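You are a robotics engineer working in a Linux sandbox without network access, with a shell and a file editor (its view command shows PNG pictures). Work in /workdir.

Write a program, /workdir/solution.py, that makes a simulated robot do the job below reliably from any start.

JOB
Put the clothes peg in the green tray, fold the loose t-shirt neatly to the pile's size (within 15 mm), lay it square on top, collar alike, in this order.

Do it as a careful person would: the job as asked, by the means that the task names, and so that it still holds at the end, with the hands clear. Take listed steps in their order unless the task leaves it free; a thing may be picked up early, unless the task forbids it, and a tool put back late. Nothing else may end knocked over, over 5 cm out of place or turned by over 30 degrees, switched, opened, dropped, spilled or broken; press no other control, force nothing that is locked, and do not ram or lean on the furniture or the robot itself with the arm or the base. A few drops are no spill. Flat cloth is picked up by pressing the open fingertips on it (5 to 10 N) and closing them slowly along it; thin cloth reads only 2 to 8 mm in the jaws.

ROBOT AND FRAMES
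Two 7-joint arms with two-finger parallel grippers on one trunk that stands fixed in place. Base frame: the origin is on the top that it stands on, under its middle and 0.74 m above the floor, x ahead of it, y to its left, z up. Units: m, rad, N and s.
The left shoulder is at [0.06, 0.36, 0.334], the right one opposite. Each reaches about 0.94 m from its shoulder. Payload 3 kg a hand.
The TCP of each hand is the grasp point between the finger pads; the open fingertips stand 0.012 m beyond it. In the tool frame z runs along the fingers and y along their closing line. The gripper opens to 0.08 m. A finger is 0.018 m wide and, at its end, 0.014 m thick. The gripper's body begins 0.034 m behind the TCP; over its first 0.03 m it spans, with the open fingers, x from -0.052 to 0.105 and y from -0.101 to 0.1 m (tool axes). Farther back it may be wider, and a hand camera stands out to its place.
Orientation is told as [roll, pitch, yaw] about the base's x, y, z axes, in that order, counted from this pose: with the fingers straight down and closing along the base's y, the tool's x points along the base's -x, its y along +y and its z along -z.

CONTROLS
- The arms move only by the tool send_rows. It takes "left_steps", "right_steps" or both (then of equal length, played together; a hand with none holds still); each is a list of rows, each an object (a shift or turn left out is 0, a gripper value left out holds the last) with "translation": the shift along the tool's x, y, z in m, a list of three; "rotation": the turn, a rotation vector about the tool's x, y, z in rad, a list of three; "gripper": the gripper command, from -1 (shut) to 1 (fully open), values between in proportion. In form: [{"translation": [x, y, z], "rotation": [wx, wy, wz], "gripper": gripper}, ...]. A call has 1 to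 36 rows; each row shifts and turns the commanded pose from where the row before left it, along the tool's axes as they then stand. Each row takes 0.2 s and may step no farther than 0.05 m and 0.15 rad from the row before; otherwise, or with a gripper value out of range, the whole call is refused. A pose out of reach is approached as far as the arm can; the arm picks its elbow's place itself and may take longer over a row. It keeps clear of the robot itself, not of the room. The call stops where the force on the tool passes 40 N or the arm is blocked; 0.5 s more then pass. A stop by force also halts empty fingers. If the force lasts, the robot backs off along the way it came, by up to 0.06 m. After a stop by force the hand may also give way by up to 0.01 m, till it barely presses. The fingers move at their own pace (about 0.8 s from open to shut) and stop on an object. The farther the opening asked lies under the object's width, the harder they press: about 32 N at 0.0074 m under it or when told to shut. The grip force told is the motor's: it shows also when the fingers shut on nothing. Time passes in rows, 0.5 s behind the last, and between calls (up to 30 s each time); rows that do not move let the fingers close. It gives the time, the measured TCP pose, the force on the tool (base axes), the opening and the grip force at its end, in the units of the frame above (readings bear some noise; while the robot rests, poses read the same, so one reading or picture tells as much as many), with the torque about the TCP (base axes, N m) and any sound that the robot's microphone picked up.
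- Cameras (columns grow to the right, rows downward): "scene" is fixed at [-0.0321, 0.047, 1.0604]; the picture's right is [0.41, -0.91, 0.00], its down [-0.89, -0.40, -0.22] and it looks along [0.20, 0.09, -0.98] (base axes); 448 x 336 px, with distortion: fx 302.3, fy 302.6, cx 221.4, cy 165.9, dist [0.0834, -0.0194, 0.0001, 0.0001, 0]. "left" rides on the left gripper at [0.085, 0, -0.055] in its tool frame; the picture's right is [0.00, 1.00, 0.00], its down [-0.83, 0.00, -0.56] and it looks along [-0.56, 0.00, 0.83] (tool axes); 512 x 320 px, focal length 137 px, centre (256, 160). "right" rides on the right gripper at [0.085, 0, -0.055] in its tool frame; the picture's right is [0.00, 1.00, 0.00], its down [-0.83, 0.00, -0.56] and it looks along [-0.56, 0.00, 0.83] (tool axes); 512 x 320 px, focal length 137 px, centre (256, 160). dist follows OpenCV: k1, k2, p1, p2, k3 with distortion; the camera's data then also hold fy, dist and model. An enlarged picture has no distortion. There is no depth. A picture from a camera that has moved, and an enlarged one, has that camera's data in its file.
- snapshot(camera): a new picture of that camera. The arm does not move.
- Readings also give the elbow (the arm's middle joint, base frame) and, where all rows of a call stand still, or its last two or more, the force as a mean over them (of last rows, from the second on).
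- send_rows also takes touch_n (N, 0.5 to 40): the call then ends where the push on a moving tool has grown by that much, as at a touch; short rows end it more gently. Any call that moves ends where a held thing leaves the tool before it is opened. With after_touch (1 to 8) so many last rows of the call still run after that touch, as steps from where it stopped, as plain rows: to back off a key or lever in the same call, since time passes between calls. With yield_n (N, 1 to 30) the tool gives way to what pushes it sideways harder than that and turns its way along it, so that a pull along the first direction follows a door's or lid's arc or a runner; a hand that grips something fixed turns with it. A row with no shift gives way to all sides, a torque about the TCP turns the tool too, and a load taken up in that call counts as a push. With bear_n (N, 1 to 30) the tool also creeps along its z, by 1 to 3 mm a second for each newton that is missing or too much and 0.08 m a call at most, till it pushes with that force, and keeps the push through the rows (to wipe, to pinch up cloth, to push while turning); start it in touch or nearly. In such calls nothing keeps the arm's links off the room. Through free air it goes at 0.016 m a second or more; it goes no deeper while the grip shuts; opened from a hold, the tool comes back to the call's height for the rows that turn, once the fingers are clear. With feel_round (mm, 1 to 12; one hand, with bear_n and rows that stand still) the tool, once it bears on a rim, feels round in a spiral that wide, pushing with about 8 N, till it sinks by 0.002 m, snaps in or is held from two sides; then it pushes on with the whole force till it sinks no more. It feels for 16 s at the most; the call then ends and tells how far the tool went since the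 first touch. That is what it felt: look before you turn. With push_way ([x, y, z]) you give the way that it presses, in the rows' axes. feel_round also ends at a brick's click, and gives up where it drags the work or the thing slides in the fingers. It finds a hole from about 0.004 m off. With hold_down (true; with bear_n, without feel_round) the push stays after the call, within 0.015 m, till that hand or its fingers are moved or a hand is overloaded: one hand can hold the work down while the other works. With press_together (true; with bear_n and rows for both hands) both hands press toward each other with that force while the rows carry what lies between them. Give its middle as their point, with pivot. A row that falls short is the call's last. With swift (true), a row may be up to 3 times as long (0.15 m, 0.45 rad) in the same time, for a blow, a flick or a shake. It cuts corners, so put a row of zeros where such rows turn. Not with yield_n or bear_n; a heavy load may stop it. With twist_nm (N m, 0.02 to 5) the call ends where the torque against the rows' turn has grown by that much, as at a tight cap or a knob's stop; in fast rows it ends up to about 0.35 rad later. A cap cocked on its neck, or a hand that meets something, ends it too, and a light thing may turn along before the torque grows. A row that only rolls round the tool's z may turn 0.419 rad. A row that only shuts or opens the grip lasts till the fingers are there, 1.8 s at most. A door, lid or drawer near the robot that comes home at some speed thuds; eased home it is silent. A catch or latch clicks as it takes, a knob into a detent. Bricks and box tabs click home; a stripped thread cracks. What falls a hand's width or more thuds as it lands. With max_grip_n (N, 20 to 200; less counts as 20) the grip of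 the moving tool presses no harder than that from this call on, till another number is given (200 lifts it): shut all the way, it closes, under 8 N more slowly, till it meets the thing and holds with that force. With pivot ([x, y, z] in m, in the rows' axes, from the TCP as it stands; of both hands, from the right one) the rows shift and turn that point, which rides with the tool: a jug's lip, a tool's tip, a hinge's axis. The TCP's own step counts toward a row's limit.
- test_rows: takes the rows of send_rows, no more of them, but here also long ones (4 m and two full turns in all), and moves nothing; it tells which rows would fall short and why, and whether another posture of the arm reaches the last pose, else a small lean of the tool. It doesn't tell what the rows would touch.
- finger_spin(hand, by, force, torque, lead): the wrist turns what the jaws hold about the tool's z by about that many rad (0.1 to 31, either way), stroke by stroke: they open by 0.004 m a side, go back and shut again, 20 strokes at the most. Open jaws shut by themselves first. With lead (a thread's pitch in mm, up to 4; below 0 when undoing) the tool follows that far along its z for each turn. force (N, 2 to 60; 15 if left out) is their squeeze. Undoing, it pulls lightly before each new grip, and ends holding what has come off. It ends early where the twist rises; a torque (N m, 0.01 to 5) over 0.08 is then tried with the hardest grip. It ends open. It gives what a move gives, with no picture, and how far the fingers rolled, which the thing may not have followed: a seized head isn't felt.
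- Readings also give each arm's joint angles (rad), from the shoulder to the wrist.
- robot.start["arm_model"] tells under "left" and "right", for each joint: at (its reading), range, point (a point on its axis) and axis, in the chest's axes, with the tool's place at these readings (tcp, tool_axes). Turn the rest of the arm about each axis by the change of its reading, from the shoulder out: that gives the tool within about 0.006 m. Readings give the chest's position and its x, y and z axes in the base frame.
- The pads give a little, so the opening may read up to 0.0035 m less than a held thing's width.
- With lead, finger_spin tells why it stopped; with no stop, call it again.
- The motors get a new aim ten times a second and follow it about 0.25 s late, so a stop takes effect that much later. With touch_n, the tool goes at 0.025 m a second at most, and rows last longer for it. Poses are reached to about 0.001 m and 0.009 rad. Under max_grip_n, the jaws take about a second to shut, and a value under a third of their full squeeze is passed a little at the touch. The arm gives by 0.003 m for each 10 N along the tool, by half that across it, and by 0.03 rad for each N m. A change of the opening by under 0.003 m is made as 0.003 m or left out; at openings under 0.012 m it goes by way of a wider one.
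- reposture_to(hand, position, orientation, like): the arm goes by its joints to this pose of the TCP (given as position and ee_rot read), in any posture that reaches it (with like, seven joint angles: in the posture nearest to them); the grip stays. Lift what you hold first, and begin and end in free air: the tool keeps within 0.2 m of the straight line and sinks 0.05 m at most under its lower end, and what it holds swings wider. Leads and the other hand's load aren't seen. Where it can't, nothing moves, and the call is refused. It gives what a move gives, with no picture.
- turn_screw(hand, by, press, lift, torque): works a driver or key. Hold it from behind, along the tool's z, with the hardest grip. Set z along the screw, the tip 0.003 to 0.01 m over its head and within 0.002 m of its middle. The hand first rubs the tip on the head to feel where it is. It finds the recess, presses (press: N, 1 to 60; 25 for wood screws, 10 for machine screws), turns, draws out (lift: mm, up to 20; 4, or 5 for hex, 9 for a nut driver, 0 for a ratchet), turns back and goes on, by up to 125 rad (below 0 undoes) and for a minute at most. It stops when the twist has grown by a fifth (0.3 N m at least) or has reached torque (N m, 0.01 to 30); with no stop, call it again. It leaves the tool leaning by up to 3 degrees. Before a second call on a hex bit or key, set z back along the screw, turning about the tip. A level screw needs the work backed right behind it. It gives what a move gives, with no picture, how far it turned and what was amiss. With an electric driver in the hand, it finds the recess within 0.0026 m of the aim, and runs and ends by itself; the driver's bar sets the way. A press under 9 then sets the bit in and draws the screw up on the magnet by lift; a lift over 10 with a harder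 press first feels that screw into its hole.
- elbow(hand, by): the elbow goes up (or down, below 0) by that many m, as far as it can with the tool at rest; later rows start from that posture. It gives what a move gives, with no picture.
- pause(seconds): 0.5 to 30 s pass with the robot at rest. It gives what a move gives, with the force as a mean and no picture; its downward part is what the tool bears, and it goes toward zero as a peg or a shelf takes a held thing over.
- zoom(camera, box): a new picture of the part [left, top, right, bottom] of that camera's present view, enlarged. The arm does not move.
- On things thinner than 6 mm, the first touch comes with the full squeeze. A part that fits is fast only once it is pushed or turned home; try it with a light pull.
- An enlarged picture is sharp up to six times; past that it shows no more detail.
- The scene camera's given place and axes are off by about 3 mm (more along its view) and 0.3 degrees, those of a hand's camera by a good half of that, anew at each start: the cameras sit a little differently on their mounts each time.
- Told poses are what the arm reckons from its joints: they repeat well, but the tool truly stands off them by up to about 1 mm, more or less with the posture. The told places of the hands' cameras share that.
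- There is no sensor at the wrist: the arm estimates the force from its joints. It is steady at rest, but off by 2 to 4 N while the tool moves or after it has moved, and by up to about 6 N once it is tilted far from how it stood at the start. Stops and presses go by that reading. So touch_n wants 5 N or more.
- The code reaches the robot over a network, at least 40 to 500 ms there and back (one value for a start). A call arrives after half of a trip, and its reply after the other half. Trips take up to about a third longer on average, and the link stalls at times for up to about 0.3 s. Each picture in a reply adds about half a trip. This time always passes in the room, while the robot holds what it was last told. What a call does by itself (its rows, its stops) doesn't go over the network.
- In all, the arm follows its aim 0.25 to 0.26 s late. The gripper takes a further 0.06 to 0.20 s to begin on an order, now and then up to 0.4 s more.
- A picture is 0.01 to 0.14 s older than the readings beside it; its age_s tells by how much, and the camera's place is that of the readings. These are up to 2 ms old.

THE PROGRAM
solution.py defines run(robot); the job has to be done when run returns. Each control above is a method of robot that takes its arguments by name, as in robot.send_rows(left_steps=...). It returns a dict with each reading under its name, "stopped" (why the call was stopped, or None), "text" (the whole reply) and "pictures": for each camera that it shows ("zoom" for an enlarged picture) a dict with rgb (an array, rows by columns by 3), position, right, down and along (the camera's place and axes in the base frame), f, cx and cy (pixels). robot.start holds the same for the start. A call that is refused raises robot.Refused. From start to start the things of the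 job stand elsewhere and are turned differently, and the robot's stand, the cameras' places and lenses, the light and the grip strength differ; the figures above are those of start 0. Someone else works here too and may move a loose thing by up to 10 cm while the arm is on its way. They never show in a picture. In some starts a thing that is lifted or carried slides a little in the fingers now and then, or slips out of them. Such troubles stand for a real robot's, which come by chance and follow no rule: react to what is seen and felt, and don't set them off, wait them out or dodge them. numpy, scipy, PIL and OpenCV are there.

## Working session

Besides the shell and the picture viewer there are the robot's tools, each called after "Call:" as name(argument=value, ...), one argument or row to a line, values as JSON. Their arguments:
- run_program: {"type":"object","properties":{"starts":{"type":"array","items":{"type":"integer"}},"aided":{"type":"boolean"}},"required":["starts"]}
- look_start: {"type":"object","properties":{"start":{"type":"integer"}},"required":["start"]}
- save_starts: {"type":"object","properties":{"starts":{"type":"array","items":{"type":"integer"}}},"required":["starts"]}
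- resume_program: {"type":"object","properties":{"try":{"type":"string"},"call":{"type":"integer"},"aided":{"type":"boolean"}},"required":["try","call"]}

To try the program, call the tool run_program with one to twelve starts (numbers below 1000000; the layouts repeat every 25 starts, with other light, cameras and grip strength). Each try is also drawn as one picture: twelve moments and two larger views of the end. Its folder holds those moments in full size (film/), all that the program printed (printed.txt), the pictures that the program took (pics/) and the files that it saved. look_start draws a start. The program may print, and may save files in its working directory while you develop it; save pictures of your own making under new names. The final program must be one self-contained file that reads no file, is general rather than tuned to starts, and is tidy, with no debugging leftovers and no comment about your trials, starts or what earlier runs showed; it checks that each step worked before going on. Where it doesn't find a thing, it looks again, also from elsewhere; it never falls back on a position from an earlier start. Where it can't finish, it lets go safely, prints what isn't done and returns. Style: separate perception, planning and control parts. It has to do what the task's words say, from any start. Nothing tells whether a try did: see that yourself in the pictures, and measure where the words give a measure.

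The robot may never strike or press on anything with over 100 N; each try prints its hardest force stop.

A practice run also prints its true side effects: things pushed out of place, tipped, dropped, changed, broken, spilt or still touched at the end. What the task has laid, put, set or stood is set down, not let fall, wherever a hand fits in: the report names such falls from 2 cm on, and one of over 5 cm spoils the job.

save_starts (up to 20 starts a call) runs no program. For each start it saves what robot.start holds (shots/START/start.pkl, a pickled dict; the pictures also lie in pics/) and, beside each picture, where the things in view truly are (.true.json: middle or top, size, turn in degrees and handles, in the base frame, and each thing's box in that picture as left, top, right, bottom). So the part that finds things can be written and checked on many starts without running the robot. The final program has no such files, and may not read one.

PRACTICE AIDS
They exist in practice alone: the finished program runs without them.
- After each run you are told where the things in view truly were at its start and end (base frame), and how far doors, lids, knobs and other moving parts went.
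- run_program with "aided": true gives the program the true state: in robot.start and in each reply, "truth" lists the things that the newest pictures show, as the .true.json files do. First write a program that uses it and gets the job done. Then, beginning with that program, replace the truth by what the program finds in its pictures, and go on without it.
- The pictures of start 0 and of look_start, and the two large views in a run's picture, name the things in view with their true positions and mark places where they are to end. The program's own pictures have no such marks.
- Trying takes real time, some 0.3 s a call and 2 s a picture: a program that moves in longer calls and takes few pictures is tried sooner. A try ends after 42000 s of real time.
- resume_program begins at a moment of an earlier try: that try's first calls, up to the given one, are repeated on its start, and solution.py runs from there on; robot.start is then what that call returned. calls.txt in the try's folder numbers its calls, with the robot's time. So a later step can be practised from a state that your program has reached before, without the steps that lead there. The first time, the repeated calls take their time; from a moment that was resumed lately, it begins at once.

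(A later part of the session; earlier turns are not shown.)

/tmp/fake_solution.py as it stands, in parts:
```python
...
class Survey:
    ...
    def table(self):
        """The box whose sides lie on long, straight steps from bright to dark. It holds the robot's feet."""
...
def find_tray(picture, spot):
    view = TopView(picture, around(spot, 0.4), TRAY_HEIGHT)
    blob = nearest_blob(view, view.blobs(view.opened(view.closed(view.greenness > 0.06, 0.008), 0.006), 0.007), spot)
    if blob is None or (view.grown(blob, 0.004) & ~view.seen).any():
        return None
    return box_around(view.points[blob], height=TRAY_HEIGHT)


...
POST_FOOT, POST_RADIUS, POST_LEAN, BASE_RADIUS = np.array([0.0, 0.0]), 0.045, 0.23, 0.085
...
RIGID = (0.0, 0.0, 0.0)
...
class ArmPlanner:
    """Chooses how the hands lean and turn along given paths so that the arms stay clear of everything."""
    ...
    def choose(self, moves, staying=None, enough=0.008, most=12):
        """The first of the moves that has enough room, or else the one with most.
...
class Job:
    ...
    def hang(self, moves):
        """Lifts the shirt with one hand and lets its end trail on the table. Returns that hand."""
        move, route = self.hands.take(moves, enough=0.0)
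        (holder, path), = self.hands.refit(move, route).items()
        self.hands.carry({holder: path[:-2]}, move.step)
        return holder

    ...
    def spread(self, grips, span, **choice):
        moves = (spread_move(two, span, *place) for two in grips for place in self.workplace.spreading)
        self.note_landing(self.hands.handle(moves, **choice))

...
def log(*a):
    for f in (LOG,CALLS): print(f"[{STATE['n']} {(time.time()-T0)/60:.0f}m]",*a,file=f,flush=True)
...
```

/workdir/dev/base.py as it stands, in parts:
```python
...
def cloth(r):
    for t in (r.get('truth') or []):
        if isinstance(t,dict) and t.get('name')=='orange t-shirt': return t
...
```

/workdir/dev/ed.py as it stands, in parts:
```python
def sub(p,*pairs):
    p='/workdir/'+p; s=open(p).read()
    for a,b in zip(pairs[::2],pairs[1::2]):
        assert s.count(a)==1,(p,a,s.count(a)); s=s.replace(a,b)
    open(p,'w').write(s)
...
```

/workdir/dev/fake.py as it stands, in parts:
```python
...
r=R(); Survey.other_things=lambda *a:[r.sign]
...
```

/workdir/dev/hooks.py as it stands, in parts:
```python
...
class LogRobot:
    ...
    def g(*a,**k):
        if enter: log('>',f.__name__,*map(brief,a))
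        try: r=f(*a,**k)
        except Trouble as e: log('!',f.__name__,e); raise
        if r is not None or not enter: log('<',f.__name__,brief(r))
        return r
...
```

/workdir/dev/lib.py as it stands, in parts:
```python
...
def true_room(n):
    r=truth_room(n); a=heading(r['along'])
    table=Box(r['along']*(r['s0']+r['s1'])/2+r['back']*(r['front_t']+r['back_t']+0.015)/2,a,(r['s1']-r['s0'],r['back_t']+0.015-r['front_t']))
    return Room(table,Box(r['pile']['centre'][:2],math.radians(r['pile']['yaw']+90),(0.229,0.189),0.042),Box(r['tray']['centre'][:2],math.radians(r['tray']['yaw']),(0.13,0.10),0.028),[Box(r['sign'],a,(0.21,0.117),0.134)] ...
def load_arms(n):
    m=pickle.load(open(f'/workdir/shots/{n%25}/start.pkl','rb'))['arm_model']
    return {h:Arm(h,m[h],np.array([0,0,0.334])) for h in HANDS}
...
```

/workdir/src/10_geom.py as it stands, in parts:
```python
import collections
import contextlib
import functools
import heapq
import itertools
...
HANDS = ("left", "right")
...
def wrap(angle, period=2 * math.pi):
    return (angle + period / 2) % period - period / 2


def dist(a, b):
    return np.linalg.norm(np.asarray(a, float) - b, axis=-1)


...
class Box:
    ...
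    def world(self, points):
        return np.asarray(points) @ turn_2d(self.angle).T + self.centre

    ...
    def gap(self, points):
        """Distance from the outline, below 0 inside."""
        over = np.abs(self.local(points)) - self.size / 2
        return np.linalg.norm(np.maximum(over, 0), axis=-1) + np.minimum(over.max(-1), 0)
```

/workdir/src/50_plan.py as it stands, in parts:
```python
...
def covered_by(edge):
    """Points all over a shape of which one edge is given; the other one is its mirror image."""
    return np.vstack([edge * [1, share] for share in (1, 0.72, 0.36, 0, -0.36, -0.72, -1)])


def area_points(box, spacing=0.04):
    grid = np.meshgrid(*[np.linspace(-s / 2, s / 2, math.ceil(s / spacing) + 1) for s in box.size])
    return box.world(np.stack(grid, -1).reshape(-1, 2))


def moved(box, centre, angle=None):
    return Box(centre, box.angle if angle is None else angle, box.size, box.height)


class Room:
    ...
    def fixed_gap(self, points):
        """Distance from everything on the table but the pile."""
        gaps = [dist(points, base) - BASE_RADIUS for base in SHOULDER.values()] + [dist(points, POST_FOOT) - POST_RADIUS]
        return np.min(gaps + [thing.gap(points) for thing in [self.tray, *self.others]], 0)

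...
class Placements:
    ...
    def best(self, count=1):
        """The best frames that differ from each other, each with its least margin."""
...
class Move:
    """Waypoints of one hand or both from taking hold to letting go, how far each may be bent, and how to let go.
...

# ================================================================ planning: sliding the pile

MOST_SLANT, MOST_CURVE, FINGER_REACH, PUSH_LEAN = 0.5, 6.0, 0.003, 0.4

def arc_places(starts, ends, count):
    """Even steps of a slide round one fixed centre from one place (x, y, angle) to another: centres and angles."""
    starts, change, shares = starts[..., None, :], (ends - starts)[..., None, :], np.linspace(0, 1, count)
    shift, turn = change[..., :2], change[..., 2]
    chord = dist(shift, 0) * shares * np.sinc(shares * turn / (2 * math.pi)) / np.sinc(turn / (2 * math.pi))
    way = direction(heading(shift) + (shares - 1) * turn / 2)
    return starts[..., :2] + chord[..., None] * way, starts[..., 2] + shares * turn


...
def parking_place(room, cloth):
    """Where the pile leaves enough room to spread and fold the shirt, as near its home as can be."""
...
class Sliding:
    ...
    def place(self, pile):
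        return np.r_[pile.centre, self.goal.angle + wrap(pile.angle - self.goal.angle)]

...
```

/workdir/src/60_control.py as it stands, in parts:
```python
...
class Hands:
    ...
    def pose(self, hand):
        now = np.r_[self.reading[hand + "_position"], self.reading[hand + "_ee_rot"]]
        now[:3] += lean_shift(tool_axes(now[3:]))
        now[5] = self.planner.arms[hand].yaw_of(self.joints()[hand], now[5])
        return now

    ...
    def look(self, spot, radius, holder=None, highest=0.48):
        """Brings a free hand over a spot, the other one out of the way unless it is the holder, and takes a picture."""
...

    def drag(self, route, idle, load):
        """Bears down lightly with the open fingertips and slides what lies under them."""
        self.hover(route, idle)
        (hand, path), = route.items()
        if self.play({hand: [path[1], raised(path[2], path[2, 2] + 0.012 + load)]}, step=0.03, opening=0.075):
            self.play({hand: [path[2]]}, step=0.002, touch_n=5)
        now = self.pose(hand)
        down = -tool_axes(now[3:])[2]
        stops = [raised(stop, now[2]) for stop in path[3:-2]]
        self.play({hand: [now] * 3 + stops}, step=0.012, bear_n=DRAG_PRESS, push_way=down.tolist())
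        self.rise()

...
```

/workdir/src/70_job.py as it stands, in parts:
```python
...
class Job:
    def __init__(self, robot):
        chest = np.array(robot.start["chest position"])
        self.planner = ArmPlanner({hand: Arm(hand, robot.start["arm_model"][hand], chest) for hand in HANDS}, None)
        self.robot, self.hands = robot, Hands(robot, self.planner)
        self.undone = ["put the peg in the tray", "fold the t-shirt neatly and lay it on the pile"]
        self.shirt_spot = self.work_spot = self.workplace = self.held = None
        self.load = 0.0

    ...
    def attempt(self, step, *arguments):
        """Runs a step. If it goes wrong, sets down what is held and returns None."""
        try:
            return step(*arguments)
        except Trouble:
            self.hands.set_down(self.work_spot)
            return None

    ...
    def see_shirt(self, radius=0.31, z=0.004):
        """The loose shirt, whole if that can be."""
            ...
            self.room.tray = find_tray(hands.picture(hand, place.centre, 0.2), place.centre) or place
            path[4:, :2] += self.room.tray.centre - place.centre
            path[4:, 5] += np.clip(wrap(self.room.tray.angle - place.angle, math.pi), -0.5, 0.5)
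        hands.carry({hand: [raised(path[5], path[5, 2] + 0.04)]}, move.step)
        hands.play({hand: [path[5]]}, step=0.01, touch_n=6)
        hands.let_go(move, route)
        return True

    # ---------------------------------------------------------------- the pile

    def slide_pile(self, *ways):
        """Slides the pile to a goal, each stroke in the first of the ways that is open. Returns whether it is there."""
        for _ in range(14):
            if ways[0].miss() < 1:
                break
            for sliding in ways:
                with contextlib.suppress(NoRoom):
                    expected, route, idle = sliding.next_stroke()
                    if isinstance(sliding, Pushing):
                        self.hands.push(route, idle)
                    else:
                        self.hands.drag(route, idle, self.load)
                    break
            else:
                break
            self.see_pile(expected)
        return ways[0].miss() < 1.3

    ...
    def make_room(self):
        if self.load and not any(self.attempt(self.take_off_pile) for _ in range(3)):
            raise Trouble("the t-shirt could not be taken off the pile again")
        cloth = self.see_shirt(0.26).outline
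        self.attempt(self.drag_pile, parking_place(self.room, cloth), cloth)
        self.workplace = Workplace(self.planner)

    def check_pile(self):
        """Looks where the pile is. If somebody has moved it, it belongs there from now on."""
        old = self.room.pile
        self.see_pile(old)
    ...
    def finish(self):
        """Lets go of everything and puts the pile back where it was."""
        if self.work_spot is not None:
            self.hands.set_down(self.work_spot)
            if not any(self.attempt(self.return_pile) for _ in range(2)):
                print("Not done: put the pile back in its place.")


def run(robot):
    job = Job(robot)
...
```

```bash
cd /workdir/dev; export OMP_NUM_THREADS=1; cat > e.py <<'E'
from ed import *
sub('src/10_geom.py','import contextlib\n','import contextlib\nimport copy\n')
sub('src/50_plan.py','''# ================================================================ planning: sliding the pile
''','''# ================================================================ planning: sliding the tray and the pile
''','''def arc_places(''','''def tray_parking_place(room, cloth):
    """If the tray leaves no room to fold the shirt, a place aside to which it can be slid in a straight line; else None."""
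    if any(flat_places(room, side, False).least.max() > -0.007 for side in (1, -1)):
        return None
    bare = copy.copy(room)
    bare.tray = moved(room.tray, POST_FOOT - 1)
    needed = [places_for(bare, side, False).best()[0][0].world(covered_by(edge))
              for places_for, edge in ((flat_places, SHIRT_EDGE), (spread_places, SPREAD_EDGE)) for side in (1, -1)]
    spots = area_points(room.table, 0.025)
    ways = np.linspace(room.tray.centre, spots, 16)
    gaps = np.min([bare.fixed_gap(ways), room.pile.gap(ways), -room.table.gap(ways), -cloth.depth(ways)], 0) - 0.08
    ease = np.max([room.ease(hand, ways).min(0) for hand in HANDS], 0)
    possible = (gaps.min(0) >= np.minimum(gaps[0], 0)) & (ease > 0)
    aside = dist(spots[:, None], np.vstack([*needed, area_points(room.pile)])).min(1)
    worth = np.minimum(aside, 0.18) - 0.05 * dist(spots, room.tray.centre)
    return moved(room.tray, spots[possible][worth[possible].argmax()]) if possible.any() else None


def tray_moves(tray, goal):
    """Slides the tray with the open fingertips on its floor, one on each side of the peg."""
    ends = [pose(tray.centre, 0.013, tray.angle), pose(goal.centre, 0.013, tray.angle + wrap(goal.angle - tray.angle, math.pi))]
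    return [Move({hand: np.linspace(*ends, 4)}, [RIGID] * 4, twist=0.0) for hand in HANDS]


def arc_places(''')
sub('src/60_control.py','def drag(self, route, idle, load):','def drag(self, route, idle, opening, load=0.0):','step=0.03, opening=0.075)','step=0.03, opening=opening)',
'''slides what lies under them."""''','''slides what lies under them, which may bear a load that high."""''')
sub('src/70_job.py','self.hands.drag(route, idle, self.load)','self.hands.drag(route, idle, 0.075, self.load)',
'self.workplace = self.held = None','self.workplace = self.held = self.tray_home = None',
'''    # ---------------------------------------------------------------- the pile

''','''    # ---------------------------------------------------------------- making room

    def see_tray(self, expected):
        self.room.tray = find_tray(self.hands.look(expected.centre, 0.22), expected.centre) or self.room.tray
        return self.room.tray

    def slide_tray(self, goal):
        """Slides the tray to a goal. Returns whether it is there."""
        tray = self.see_tray(self.room.tray)
        for _ in range(4):
            if dist(tray.centre, goal.centre) < 0.015 and abs(wrap(tray.angle - goal.angle, math.pi)) < 0.2:
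                return True
            self.hands.drag(*self.planner.choose(tray_moves(tray, goal))[1:], 0.045)
            tray = self.see_tray(goal)
        return False

''',
'''        cloth = self.see_shirt(0.26).outline
        self.attempt(self.drag_pile, parking_place(self.room, cloth), cloth)
''','''        cloth = self.see_shirt(0.26)
        aside = None if self.tray_home else tray_parking_place(self.room, cloth)
        if aside:
            self.tray_home = self.see_tray(self.room.tray)
            self.attempt(self.slide_tray, aside)
        self.attempt(self.drag_pile, parking_place(self.room, cloth.outline), cloth.outline)
''',
'''puts the pile back where it was."""''','''puts the pile and the tray back where they were."""''',
'''in its place.")
''','''in its place.")
            if self.tray_home and not any(self.attempt(self.slide_tray, self.tray_home) for _ in range(2)):
                print("Not done: put the tray back in its place.")
''')
E
python3 e.py; cat > t7.py <<'E'
from lib import *
room=true_room(24); L=pickle.load(open('/tmp/fake/999_start24/looks.pkl','rb'))[0]
class C:
    def depth(s,p): return 0.11-dist(p,(0.166,-0.133))
t=time.time(); g=tray_parking_place(room,C()); print(g.centre,time.time()-t)
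P=ArmPlanner(load_arms(24),room); r=P.choose(tray_moves(room.tray,g)); print(list(r[1]))
room.tray=g; room.pile=parking_place(room,np.empty((0,2))); print(room.pile.centre,[(f.centre,round(math.degrees(f.angle)),round(m,3)) for pl in (flat_places,spread_places,swap_places) for s in (1,-1) for f,m in pl(room,s).best(1)])
E
python3 t7.py; cd ..; sed -i 's/^CAP=100/CAP=125/' dev/hooks.py; sh dev/mk.sh; python3 -c "import solution"; cd dev; L="12" T=200 sh all.sh
```

```text
[ 0.638 -0.502] 1.1653764247894287
['right']
[ 0.283 -0.438] [(array([0.428, 0.113]), 255, np.float64(-0.006)), (array([0.428, 0.113]), 255, np.float64(-0.006)), (array([0.38, 0.1 ]), 250, np.float64(0.017)), (array([ 0.46, -0.1 ]), 150, np.float64(0.024)), (array([0.32, 0.08]), 260, np.float64(0.056)), (array([0.32, 0.08]), 260, np.float64(0.056))]
12 calls 233 cpu 53 pile off 0.011 2 tray 0.018 shirt [0.002 0.001] [0.235 0.185] peg True 
```

Call:
run_program(
  starts=[112,113,114,115,116,117,118,119,120,121,123,124],
  aided=true,
)

```text
start 112: the program ran to its end; ended at 589 s after 261 calls; force stops 0; side effects: none; picture: runs/062_start112/film.png
truly, at the start (base frame, m): clothes peg middle [0.126, 0.004, 0.007], turned -87.0 degrees; green tray top [0.411, 0.49, 0.004], turned 169.0 degrees; orange t-shirt middle [0.236, 0.111, 0.022], its own corners (two of the hem, then the upper outer ends) [[0.292, 0.105, 0.003], [0.23, 0.108, 0.002], [0.24, 0.181, 0.001], [0.215, -0.01, 0.002]], the middle of its top edge [0.179, 0.104, 0.002], 22% lying open; green tray middle [0.411, 0.49, 0.014], turned 79.0 degrees; price sign middle [0.291, 0.657, 0.067], turned 45.0 degrees; folded orange t-shirt middle [0.54, 0.268, 0.031], turned 59.0 degrees; folded orange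 t-shirt middle [0.53, 0.276, 0.01], turned 56.0 degrees
truly, at the end (base frame, m): clothes peg middle [0.408, 0.49, 0.011], turned -104.0 degrees; green tray top [0.411, 0.49, 0.004], turned 169.0 degrees; orange t-shirt middle [0.545, 0.263, 0.054], its own corners (two of the hem, then the upper outer ends) [[0.478, 0.288, 0.047], [0.493, 0.326, 0.058], [0.591, 0.328, 0.054], [0.496, 0.265, 0.05]], the middle of its top edge [0.445, 0.313, 0.043], 27% lying open; folded orange t-shirt middle [0.532, 0.268, 0.031], turned 63.0 degrees; green tray middle [0.411, 0.49, 0.014], turned 79.0 degrees

start 113: the program ran to its end; ended at 1046 s after 509 calls; force stops 0; side effects: none; picture: runs/062_start113/film.png
truly, at the start (base frame, m): clothes peg middle [0.12, 0.08, 0.007], turned -98.0 degrees; green tray top [0.399, 0.535, 0.004], turned 166.0 degrees; orange t-shirt middle [0.35, 0.151, 0.022], its own corners (two of the hem, then the upper outer ends) [[0.403, 0.135, 0.003], [0.343, 0.149, 0.002], [0.367, 0.219, 0.001], [0.306, 0.036, 0.002]], the middle of its top edge [0.292, 0.155, 0.002], 22% lying open; green tray middle [0.399, 0.535, 0.014], turned 76.0 degrees; price sign middle [0.362, 0.727, 0.067], turned 45.0 degrees; folded orange t-shirt middle [0.661, 0.374, 0.031], turned 66.0 degrees; folded orange t-shirt middle [0.653, 0.384, 0.01], turned 63.0 degrees
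truly, at the end (base frame, m): clothes peg middle [0.398, 0.537, 0.011], turned -97.0 degrees; green tray top [0.399, 0.535, 0.004], turned 166.0 degrees; orange t-shirt middle [0.656, 0.365, 0.055], its own corners (two of the hem, then the upper outer ends) [[0.574, 0.375, 0.054], [0.598, 0.408, 0.047], [0.664, 0.437, 0.05], [0.638, 0.308, 0.052]], the middle of its top edge [0.547, 0.397, 0.043], 28% lying open; folded orange t-shirt middle [0.644, 0.384, 0.01], turned 68.0 degrees

start 114: the program ran to its end; ended at 981 s after 426 calls; force stops 0; side effects: none; picture: runs/062_start114/film.png
truly, at the start (base frame, m): clothes peg middle [0.128, 0.138, 0.007], turned 176.0 degrees; green tray top [0.35, 0.49, 0.004], turned 132.0 degrees; orange t-shirt middle [0.34, 0.232, 0.022], its own corners (two of the hem, then the upper outer ends) [[0.391, 0.254, 0.003], [0.336, 0.226, 0.002], [0.308, 0.294, 0.001], [0.382, 0.116, 0.002]], the middle of its top edge [0.293, 0.197, 0.002], 22% lying open; green tray middle [0.35, 0.49, 0.014], turned 42.0 degrees; price sign middle [0.362, 0.727, 0.067], turned 45.0 degrees; folded orange t-shirt middle [0.666, 0.378, 0.031], turned 61.0 degrees; folded orange t-shirt middle [0.656, 0.387, 0.01], turned 59.0 degrees
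truly, at the end (base frame, m): clothes peg middle [0.344, 0.486, 0.011], turned -170.0 degrees; green tray top [0.35, 0.49, 0.004], turned 132.0 degrees; orange t-shirt middle [0.659, 0.371, 0.055], its own corners (two of the hem, then the upper outer ends) [[0.573, 0.382, 0.058], [0.599, 0.43, 0.048], [0.65, 0.432, 0.051], [0.638, 0.288, 0.057]], the middle of its top edge [0.55, 0.409, 0.043], 29% lying open; folded orange t-shirt middle [0.643, 0.385, 0.01], turned 63.0 degrees

start 115: the program ran to its end; ended at 650 s after 353 calls; force stops 1, the hardest at 40 N; side effects: none; picture: runs/062_start115/film.png
truly, at the start (base frame, m): clothes peg middle [0.102, -0.216, 0.007], turned 77.0 degrees; green tray top [0.606, -0.293, 0.004], turned 49.0 degrees; orange t-shirt middle [0.329, -0.349, 0.022], its own corners (two of the hem, then the upper outer ends) [[0.323, -0.404, 0.003], [0.326, -0.342, 0.002], [0.399, -0.353, 0.001], [0.208, -0.327, 0.002]], the middle of its top edge [0.323, -0.292, 0.002], 22% lying open; folded orange t-shirt middle [0.446, -0.625, 0.031], turned -40.0 degrees; folded orange t-shirt middle [0.458, -0.618, 0.01], turned -42.0 degrees; green tray middle [0.606, -0.293, 0.014], turned -41.0 degrees
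truly, at the end (base frame, m): clothes peg middle [0.606, -0.298, 0.011], turned 160.0 degrees; green tray top [0.606, -0.293, 0.004], turned 49.0 degrees; orange t-shirt middle [0.421, -0.627, 0.055], its own corners (two of the hem, then the upper outer ends) [[0.422, -0.55, 0.048], [0.486, -0.577, 0.052], [0.468, -0.616, 0.053], [0.346, -0.57, 0.053]], the middle of its top edge [0.479, -0.518, 0.043], 29% lying open; folded orange t-shirt middle [0.429, -0.621, 0.031], turned -29.0 degrees; folded orange t-shirt middle [0.432, -0.613, 0.01], turned -34.0 degrees

start 116: the program ran to its end; ended at 760 s after 345 calls; force stops 0; side effects: none; picture: runs/062_start116/film.png
truly, at the start (base frame, m): clothes peg middle [0.126, 0.032, 0.007], turned 113.0 degrees; green tray top [0.393, 0.509, 0.004], turned 130.0 degrees; orange t-shirt middle [0.379, 0.208, 0.022], its own corners (two of the hem, then the upper outer ends) [[0.434, 0.201, 0.003], [0.372, 0.205, 0.002], [0.383, 0.278, 0.001], [0.356, 0.087, 0.002]], the middle of its top edge [0.321, 0.202, 0.002], 22% lying open; green tray middle [0.393, 0.509, 0.014], turned 40.0 degrees; folded orange t-shirt middle [0.608, 0.354, 0.031], turned 28.0 degrees; folded orange t-shirt middle [0.61, 0.365, 0.01], turned 25.0 degrees; price sign middle [0.362, 0.727, 0.067], turned 45.0 degrees
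truly, at the end (base frame, m): clothes peg middle [0.384, 0.529, 0.011], turned -172.0 degrees; green tray top [0.382, 0.529, 0.004], turned 124.0 degrees; orange t-shirt middle [0.615, 0.324, 0.054], its own corners (two of the hem, then the upper outer ends) [[0.577, 0.386, 0.054], [0.633, 0.425, 0.048], [0.68, 0.366, 0.051], [0.589, 0.35, 0.056]], the middle of its top edge [0.567, 0.431, 0.043], 30% lying open; folded orange t-shirt middle [0.611, 0.343, 0.01], turned 22.0 degrees

start 117: the program ran to its end; ended at 1585 s after 732 calls; force stops 1, the hardest at 40 N; side effects: stall pile was pushed out of place; picture: runs/062_start117/film.png
truly, at the start (base frame, m): clothes peg middle [0.107, -0.031, 0.007], turned 49.0 degrees; green tray top [0.36, 0.513, 0.004], turned 131.0 degrees; orange t-shirt middle [0.3, 0.244, 0.022], its own corners (two of the hem, then the upper outer ends) [[0.353, 0.228, 0.003], [0.293, 0.242, 0.002], [0.316, 0.312, 0.001], [0.256, 0.128, 0.002]], the middle of its top edge [0.242, 0.248, 0.002], 22% lying open; green tray middle [0.36, 0.513, 0.014], turned 41.0 degrees; price sign middle [0.362, 0.727, 0.067], turned 45.0 degrees; folded orange t-shirt middle [0.582, 0.318, 0.031], turned 58.0 degrees; folded orange t-shirt middle [0.572, 0.327, 0.01], turned 55.0 degrees
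truly, at the end (base frame, m): clothes peg middle [0.352, 0.515, 0.011], turned 66.0 degrees; green tray top [0.356, 0.517, 0.004], turned 130.0 degrees; orange t-shirt middle [0.263, -0.021, 0.014], its own corners (two of the hem, then the upper outer ends) [[0.244, -0.071, 0.005], [0.194, -0.041, 0.014], [0.185, 0.042, 0.01], [0.258, -0.086, 0.012]], the middle of its top edge [0.197, -0.118, 0.002], 31% lying open; price sign middle [0.362, 0.727, 0.067], turned 45.0 degrees; green tray middle [0.356, 0.517, 0.014], turned 40.0 degrees; folded orange t-shirt middle [0.652, 0.361, 0.031], turned 57.0 degrees; folded orange t-shirt middle [0.64, 0.368, 0.01], turned 55.0 degrees
CRASH

start 118: the program ran to its end; ended at 479 s after 239 calls; force stops 0; side effects: none; picture: runs/062_start118/film.png
truly, at the start (base frame, m): clothes peg middle [0.108, 0.188, 0.007], turned -19.0 degrees; green tray top [0.438, 0.564, 0.004], turned 117.0 degrees; orange t-shirt middle [0.375, 0.156, 0.022], its own corners (two of the hem, then the upper outer ends) [[0.427, 0.176, 0.003], [0.371, 0.15, 0.002], [0.347, 0.22, 0.001], [0.411, 0.038, 0.002]], the middle of its top edge [0.327, 0.124, 0.002], 21% lying open; green tray middle [0.438, 0.564, 0.014], turned 27.0 degrees; folded orange t-shirt middle [0.594, 0.336, 0.031], turned 25.0 degrees; price sign middle [0.362, 0.727, 0.067], turned 45.0 degrees; folded orange t-shirt middle [0.595, 0.346, 0.01], turned 22.0 degrees
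truly, at the end (base frame, m): clothes peg middle [0.022, 0.197, 0.007], turned -18.0 degrees; green tray top [0.438, 0.564, 0.004], turned 117.0 degrees; orange t-shirt middle [0.375, 0.156, 0.022], its own corners (two of the hem, then the upper outer ends) [[0.427, 0.176, 0.003], [0.371, 0.15, 0.002], [0.347, 0.22, 0.001], [0.411, 0.038, 0.002]], the middle of its top edge [0.327, 0.124, 0.002], 21% lying open
Not done ['put the peg in the tray', 'fold the t-shirt neatly and lay it on the pile'] the peg was not found or could not be moved

start 119: the program ran to its end; ended at 1029 s after 448 calls; force stops 0; side effects: none; picture: runs/062_start119/film.png
truly, at the start (base frame, m): clothes peg middle [0.123, 0.193, 0.007], turned -162.0 degrees; green tray top [0.367, 0.478, 0.004], turned 166.0 degrees; orange t-shirt middle [0.397, 0.191, 0.022], its own corners (two of the hem, then the upper outer ends) [[0.451, 0.203, 0.003], [0.391, 0.187, 0.002], [0.379, 0.259, 0.001], [0.414, 0.069, 0.002]], the middle of its top edge [0.344, 0.167, 0.002], 22% lying open; green tray middle [0.367, 0.478, 0.014], turned 76.0 degrees; price sign middle [0.362, 0.727, 0.067], turned 45.0 degrees; folded orange t-shirt middle [0.656, 0.364, 0.031], turned 64.0 degrees; folded orange t-shirt middle [0.647, 0.374, 0.01], turned 61.0 degrees
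truly, at the end (base frame, m): clothes peg middle [0.367, 0.48, 0.011], turned -105.0 degrees; green tray top [0.367, 0.478, 0.004], turned 166.0 degrees; orange t-shirt middle [0.667, 0.354, 0.055], its own corners (two of the hem, then the upper outer ends) [[0.583, 0.373, 0.046], [0.618, 0.408, 0.05], [0.674, 0.447, 0.055], [0.631, 0.315, 0.05]], the middle of its top edge [0.562, 0.406, 0.043], 28% lying open; folded orange t-shirt middle [0.657, 0.357, 0.031], turned 63.0 degrees; folded orange t-shirt middle [0.648, 0.364, 0.01], turned 61.0 degrees

start 120: the program ran to its end; ended at 483 s after 244 calls; force stops 0; side effects: none; picture: runs/062_start120/film.png
truly, at the start (base frame, m): clothes peg middle [0.127, -0.091, 0.007], turned -62.0 degrees; green tray top [0.394, 0.479, 0.004], turned 143.0 degrees; orange t-shirt middle [0.24, 0.086, 0.022], its own corners (two of the hem, then the upper outer ends) [[0.291, 0.108, 0.003], [0.235, 0.08, 0.002], [0.209, 0.149, 0.001], [0.28, -0.03, 0.002]], the middle of its top edge [0.193, 0.052, 0.002], 22% lying open; green tray middle [0.394, 0.479, 0.014], turned 53.0 degrees; price sign middle [0.291, 0.657, 0.067], turned 45.0 degrees; folded orange t-shirt middle [0.536, 0.256, 0.031], turned 36.0 degrees; folded orange t-shirt middle [0.54, 0.273, 0.01], turned 33.0 degrees
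truly, at the end (base frame, m): clothes peg middle [0.39, 0.483, 0.011], turned 56.0 degrees; green tray top [0.396, 0.48, 0.004], turned 143.0 degrees; orange t-shirt middle [0.539, 0.235, 0.055], its own corners (two of the hem, then the upper outer ends) [[0.48, 0.283, 0.056], [0.516, 0.317, 0.05], [0.572, 0.296, 0.055], [0.5, 0.185, 0.051]], the middle of its top edge [0.458, 0.321, 0.043], 29% lying open; folded orange t-shirt middle [0.54, 0.256, 0.01], turned 37.0 degrees

start 121: the program ran to its end; ended at 994 s after 451 calls; force stops 0; side effects: none; picture: runs/062_start121/film.png
truly, at the start (base frame, m): clothes peg middle [0.188, -0.034, 0.007], turned 89.0 degrees; green tray top [0.656, -0.362, 0.004], turned 31.0 degrees; orange t-shirt middle [0.36, -0.34, 0.022], its own corners (two of the hem, then the upper outer ends) [[0.337, -0.391, 0.003], [0.359, -0.333, 0.002], [0.426, -0.365, 0.001], [0.251, -0.283, 0.002]], the middle of its top edge [0.372, -0.284, 0.002], 22% lying open; folded orange t-shirt middle [0.475, -0.605, 0.031], turned -59.0 degrees; folded orange t-shirt middle [0.488, -0.608, 0.01], turned -61.0 degrees
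truly, at the end (base frame, m): clothes peg middle [0.661, -0.36, 0.011], turned -95.0 degrees; green tray top [0.657, -0.363, 0.004], turned 31.0 degrees; orange t-shirt middle [0.459, -0.613, 0.054], its own corners (two of the hem, then the upper outer ends) [[0.526, -0.553, 0.055], [0.538, -0.609, 0.052], [0.526, -0.662, 0.05], [0.465, -0.575, 0.049]], the middle of its top edge [0.559, -0.569, 0.043], 28% lying open; folded orange t-shirt middle [0.467, -0.603, 0.031], turned -70.0 degrees; folded orange t-shirt middle [0.462, -0.606, 0.01], turned -73.0 degrees

start 123: the program ran to its end; ended at 750 s after 652 calls; force stops 0; side effects: none; picture: runs/062_start123/film.png
truly, at the start (base frame, m): clothes peg middle [0.176, 0.011, 0.007], turned 108.0 degrees; green tray top [0.518, -0.311, 0.004], turned 36.0 degrees; orange t-shirt middle [0.264, -0.181, 0.022], its own corners (two of the hem, then the upper outer ends) [[0.287, -0.232, 0.003], [0.258, -0.177, 0.002], [0.326, -0.149, 0.001], [0.149, -0.225, 0.002]], the middle of its top edge [0.229, -0.135, 0.002], 22% lying open; folded orange t-shirt middle [0.318, -0.427, 0.031], turned -46.0 degrees; folded orange t-shirt middle [0.332, -0.427, 0.01], turned -49.0 degrees; price sign middle [0.727, -0.22, 0.067], turned -45.0 degrees; green tray middle [0.518, -0.311, 0.014], turned -54.0 degrees
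truly, at the end (base frame, m): clothes peg middle [0.516, -0.311, 0.011], turned 125.0 degrees; green tray top [0.518, -0.311, 0.004], turned 36.0 degrees; orange t-shirt middle [0.322, -0.011, 0.005], its own corners (two of the hem, then the upper outer ends) [[0.123, 0.119, 0.011], [0.382, 0.215, 0.024], [0.508, -0.009, 0.001], [0.223, -0.172, 0.001]], the middle of its top edge [0.397, -0.193, 0.002], 86% lying open; green tray middle [0.518, -0.311, 0.014], turned -54.0 degrees; price sign middle [0.727, -0.22, 0.067], turned -45.0 degrees; folded orange t-shirt middle [0.318, -0.427, 0.031], turned -46.0 degrees
Not done ['fold the t-shirt neatly and lay it on the pile'] the t-shirt did not come out neat
Not done: put the pile back in its place.

start 124: the program ran to its end; ended at 1673 s after 1168 calls; force stops 0; side effects: none; picture: runs/062_start124/film.png
truly, at the start (base frame, m): clothes peg middle [0.206, 0.084, 0.007], turned -26.0 degrees; green tray top [0.418, -0.244, 0.004], turned 43.0 degrees; orange t-shirt middle [0.16, -0.132, 0.022], its own corners (two of the hem, then the upper outer ends) [[0.152, -0.187, 0.003], [0.157, -0.126, 0.002], [0.23, -0.139, 0.001], [0.04, -0.106, 0.002]], the middle of its top edge [0.156, -0.075, 0.002], 22% lying open; price sign middle [0.657, -0.15, 0.067], turned -45.0 degrees; folded orange t-shirt middle [0.283, -0.438, 0.031], turned -47.0 degrees; folded orange t-shirt middle [0.297, -0.439, 0.01], turned -50.0 degrees; green tray middle [0.418, -0.244, 0.014], turned -47.0 degrees
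truly, at the end (base frame, m): clothes peg middle [0.418, -0.244, 0.011], turned -46.0 degrees; green tray top [0.417, -0.243, 0.004], turned 44.0 degrees; orange t-shirt middle [0.324, -0.037, 0.006], its own corners (two of the hem, then the upper outer ends) [[0.585, 0.066, 0.009], [0.324, 0.224, 0.002], [0.149, -0.048, 0.001], [0.42, -0.154, 0.005]], the middle of its top edge [0.224, -0.212, 0.002], 84% lying open; green tray middle [0.417, -0.243, 0.014], turned -46.0 degrees; price sign middle [0.657, -0.15, 0.067], turned -45.0 degrees; folded orange t-shirt middle [0.281, -0.439, 0.031], turned -46.0 degrees; folded orange t-shirt middle [0.295, -0.439, 0.01], turned -48.0 degrees
Not done ['fold the t-shirt neatly and lay it on the pile'] the t-shirt did not come out neat
Not done: put the pile back in its place.
```

```bash
cd /workdir/dev; cat > dg.sh <<'E'
# dg.sh RUN : one-line digest per start
for d in /workdir/runs/$1_start*; do echo -n "${d##*start}: "; grep '> hang\|> spread_by\|> lay_by\|> fold_and\|_fault\|\] !\|take_off\|GAVE\|END\|Error\|STOPPED\|flat? True\|< return' $d/log.txt | sed 's/^\[[0-9]* \([0-9]*m\)\] /\1 /; s/^[0-9]*m > hang.*/h/; s/^[0-9]*m > spread.*/s/; s/^[0-9]*m > lay_by.*/l/; s/ > fold_and.*/ ROUND/; s/ flat? True.*/ FLAT/; s/^[0-9]*m < strip_fault 0.0/st/; s/^[0-9]*m < package_fault 0.0/pk/; s/< stack_fault /SF/; s/^[0-9]*m ! /!/; s/STOPPED.*hand): the/STOP/; s/; the comm.*//; s/(the read.*//; s/force on the tool passed its limit//; s/fold_and_stack the//; s/^[0-9]*m < return_pile/ret/' | cut -c1-44 | tr '\n' ',' ; echo; done
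E
sh dg.sh 062; grep -c leant ../runs/062_*/calllog.txt | grep -v ':0'
```

```text
112: 2m ROUND,h,l,19m FLAT,st10,pk10,37m SF0.008,ret True,ret True,42m END,
113: 1m ROUND,h,h,h,s,l,37m FLAT,st10,pk10,! fingers got no hold of the shirt,51m ROUND,h,h,s,l,69m FLAT,st08,pk09,79m SF0.008,ret True,ret True,81m END,
114: 2m ROUND,h,s,l,21m FLAT,st05,pk13,! t-shirt was not folded across neatly,31m ROUND,h,h,s,l,l,l,60m FLAT,st11,pk04,71m SF0.012,ret True,ret True,73m END,
115: 1m STOP  at 40 N ,1m ROUND,h,s,l,22m FLAT,st10,pk10,38m SF0.008,ret False,ret True,47m END,
116: 1m ROUND,h,5m STOP held thing left the tool,!hang_and_spread what was carried did not ge,h,h,s,l,!lay_by_hem there is no room for the arms to,l,l,39m FLAT,st06,pk06,53m SF0.014,ret True,ret True,56m END,
117: !carry_peg there is no room for the arms to ,2m ROUND,3m STOP  at 40 N ,h,l,l,24m FLAT,st05,pk27,! t-shirt was not folded across neatly,36m ROUND,h,h,h,53m STOP held thing left the tool,!hang_and_spread what was carried did not ge,h,s,h,h,l,!lay_by_hem what was carried did not get to ,h,h,h,l,100m FLAT,st19,! sides were not folded in neatly,106m ROUND,h,s,l,l,l,121m FLAT,st02,pk16,! t-shirt was not folded across neatly,125m ROUND,h,    if time.time()-T0>60*CAP: raise TimeoutE,TimeoutError,
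118: !carry_peg the fingers got no hold of the pe,!carry_peg there is no room for the arms to ,!carry_peg the fingers got no hold of the pe,!carry_peg there is no room for the arms to ,!carry_peg the fingers got no hold of the pe,!carry_peg there is no room for the arms to ,!carry_peg the fingers got no hold of the pe,!carry_peg there is no room for the arms to ,!carry_peg there is no room for the arms to ,!carry_peg there is no room for the arms to ,!carry_peg the fingers got no hold of the pe,!carry_peg there is no room for the arms to ,!carry_peg the fingers got no hold of the pe,!carry_peg there is no room for the arms to ,!carry_peg the fingers got no hold of the pe,!carry_peg there is no room for the arms to ,!carry_peg the fingers got no hold of the pe,!carry_peg there is no room for the arms to ,!carry_peg there is no room for the arms to ,9m GAVE UP the peg was not found or could no,ret True,9m END,
119: !carry_peg there is no room for the arms to ,2m ROUND,h,h,23m STOP held thing left the tool,!hang_and_spread what was carried did not ge,h,h,s,l,l,l,57m FLAT,!fold_and_stack a fold could not be made,62m ROUND,l,66m FLAT,st07,pk09,76m SF0.006,ret True,ret True,79m END,
120: 1m ROUND,h,l,18m FLAT,st08,pk06,30m SF0.011,ret True,ret True,34m END,
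121: 1m ROUND,h,s,l,l,l,29m FLAT,st10,pk23,! t-shirt was not folded across neatly,38m ROUND,h,h,s,l,57m FLAT,st08,pk10,67m SF0.006,ret True,ret True,71m END,
123: 2m ROUND,h,h,s,s,h,s,l,l,!lay_flat the arms found no free way,! arms found no free way,53m ROUND,! arms found no free way,53m ROUND,! arms found no free way,54m ROUND,! arms found no free way,54m ROUND,! arms found no free way,55m GAVE UP the t-shirt did not come out nea,!return_pile the arms found no free way,!return_pile the arms found no free way,55m END,
124: !carry_peg the arms found no free way,3m ROUND,h,h,h,h,s,l,l,!lay_by_hem there is no room for the arms to,!lay_by_hem there is no room for the arms to,l,l,!lay_by_hem the arms found no free way,!lay_by_hem the arms found no free way,l,l,!lay_by_hem the arms found no free way,!lay_by_hem the arms found no free way,h,!hang_and_spread the arms found no free way,h,!hang_and_spread there is no room for the ar,h,l,l,!lay_by_hem the arms found no free way,!lay_by_hem the arms found no free way,l,l,!lay_by_hem the arms found no free way,!lay_by_hem the arms found no free way,l,l,!lay_by_hem the arms found no free way,!lay_by_hem the arms found no free way,h,h,!lay_flat the t-shirt could not be laid flat,! t-shirt could not be laid flat,94m ROUND,h,h,l,!lay_flat the arms found no free way,! arms found no free way,109m ROUND,! arms found no free way,109m ROUND,! arms found no free way,109m ROUND,! arms found no free way,109m GAVE UP the t-shirt did not come out ne,!return_pile the arms found no free way,!return_pile the arms found no free way,110m END,
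```

```bash
cd /workdir; wc -l src/*.py dev/*.py dev/*.sh; ls runs | tail -15; cat dev/dg.sh; cat dev/cl.sh
```

```text
   107 src/10_geom.py
   231 src/20_see.py
   179 src/30_cloth.py
   348 src/40_arm.py
   651 src/50_plan.py
   267 src/60_control.py
   402 src/70_job.py
    19 dev/balls.py
    81 dev/base.py
    11 dev/calls.py
    67 dev/e.py
     8 dev/ed.py
    12 dev/ev.py
    24 dev/ev2.py
    16 dev/exp.py
    10 dev/expB.py
    52 dev/explib.py
   104 dev/fake.py
     3 dev/fk.py
     3 dev/fk55.py
    16 dev/fs.py
    14 dev/hemv.py
   167 dev/hooks.py
    16 dev/hs.py
    19 dev/kin.py
    43 dev/lib.py
    27 dev/logbot.py
     6 dev/m1.py
    68 dev/mini.py
    16 dev/mont.py
    16 dev/post.py
    20 dev/pv.py
    17 dev/pz.py
     8 dev/raw.py
    27 dev/reachmap.py
    21 dev/room_truth.py
    13 dev/s1.py
    21 dev/s2.py
     9 dev/s3.py
     8 dev/s4.py
    16 dev/s5.py
    43 dev/search.py
    17 dev/seq.py
     9 dev/sg.py
    10 dev/sheet.py
     8 dev/sheet2.py
     9 dev/sheet3.py
    14 dev/slv.py
    15 dev/st.py
    17 dev/sv.py
    10 dev/t.py
     9 dev/t1.py
    15 dev/t2.py
     6 dev/t3.py
     8 dev/t4.py
     8 dev/t5.py
     9 dev/t6.py
     7 dev/t7.py
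    16 dev/tl.py
    12 dev/tr.py
    19 dev/truthroom.py
    12 dev/tv.py
    23 dev/util.py
    34 dev/x1.py
    20 dev/x2.py
    46 dev/x3.py
    23 dev/x4.py
    10 dev/x5.py
    10 dev/x6.py
     8 dev/xm.py
     5 dev/zs.py
     2 dev/all.sh
     2 dev/cl.sh
     2 dev/dg.sh
     1 dev/fl.sh
     1 dev/last.sh
     2 dev/lg.sh
     2 dev/lg2.sh
     1 dev/mk.sh
     5 dev/rv.sh
     3 dev/sp.sh
     1 dev/sum.sh
  3637 total
061_start109
061_start110
061_start111
062_start112
062_start113
062_start114
062_start115
062_start116
062_start117
062_start118
062_start119
062_start120
062_start121
062_start123
062_start124
# dg.sh RUN : one-line digest per start
for d in /workdir/runs/$1_start*; do echo -n "${d##*start}: "; grep '> hang\|> spread_by\|> lay_by\|> fold_and\|_fault\|\] !\|take_off\|GAVE\|END\|Error\|STOPPED\|flat? True\|< return' $d/log.txt | sed 's/^\[[0-9]* \([0-9]*m\)\] /\1 /; s/^[0-9]*m > hang.*/h/; s/^[0-9]*m > spread.*/s/; s/^[0-9]*m > lay_by.*/l/; s/ > fold_and.*/ ROUND/; s/ flat? True.*/ FLAT/; s/^[0-9]*m < strip_fault 0.0/st/; s/^[0-9]*m < package_fault 0.0/pk/; s/< stack_fault /SF/; s/^[0-9]*m ! /!/; s/STOPPED.*hand): the/STOP/; s/; the comm.*//; s/(the read.*//; s/force on the tool passed its limit//; s/fold_and_stack the//; s/^[0-9]*m < return_pile/ret/' | cut -c1-44 | tr '\n' ',' ; echo; done
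# cl.sh RUN_start first last : compact calls
awk -v a=$2 -v b=$3 '/^#/{n=substr($1,2)+0} n>=a&&n<=b' /workdir/runs/$1/calllog.txt | grep -v 'TRUTH\|route \|TEXT stopped' | sed "s/ cpu.*real//; s/ t=.*//; s/  */ /g; s/, /,/g; s/; the commanded.*//; s/(the readings.*//; ${J:-s/J=.*//}" | cut -c1-${C:-170}
```

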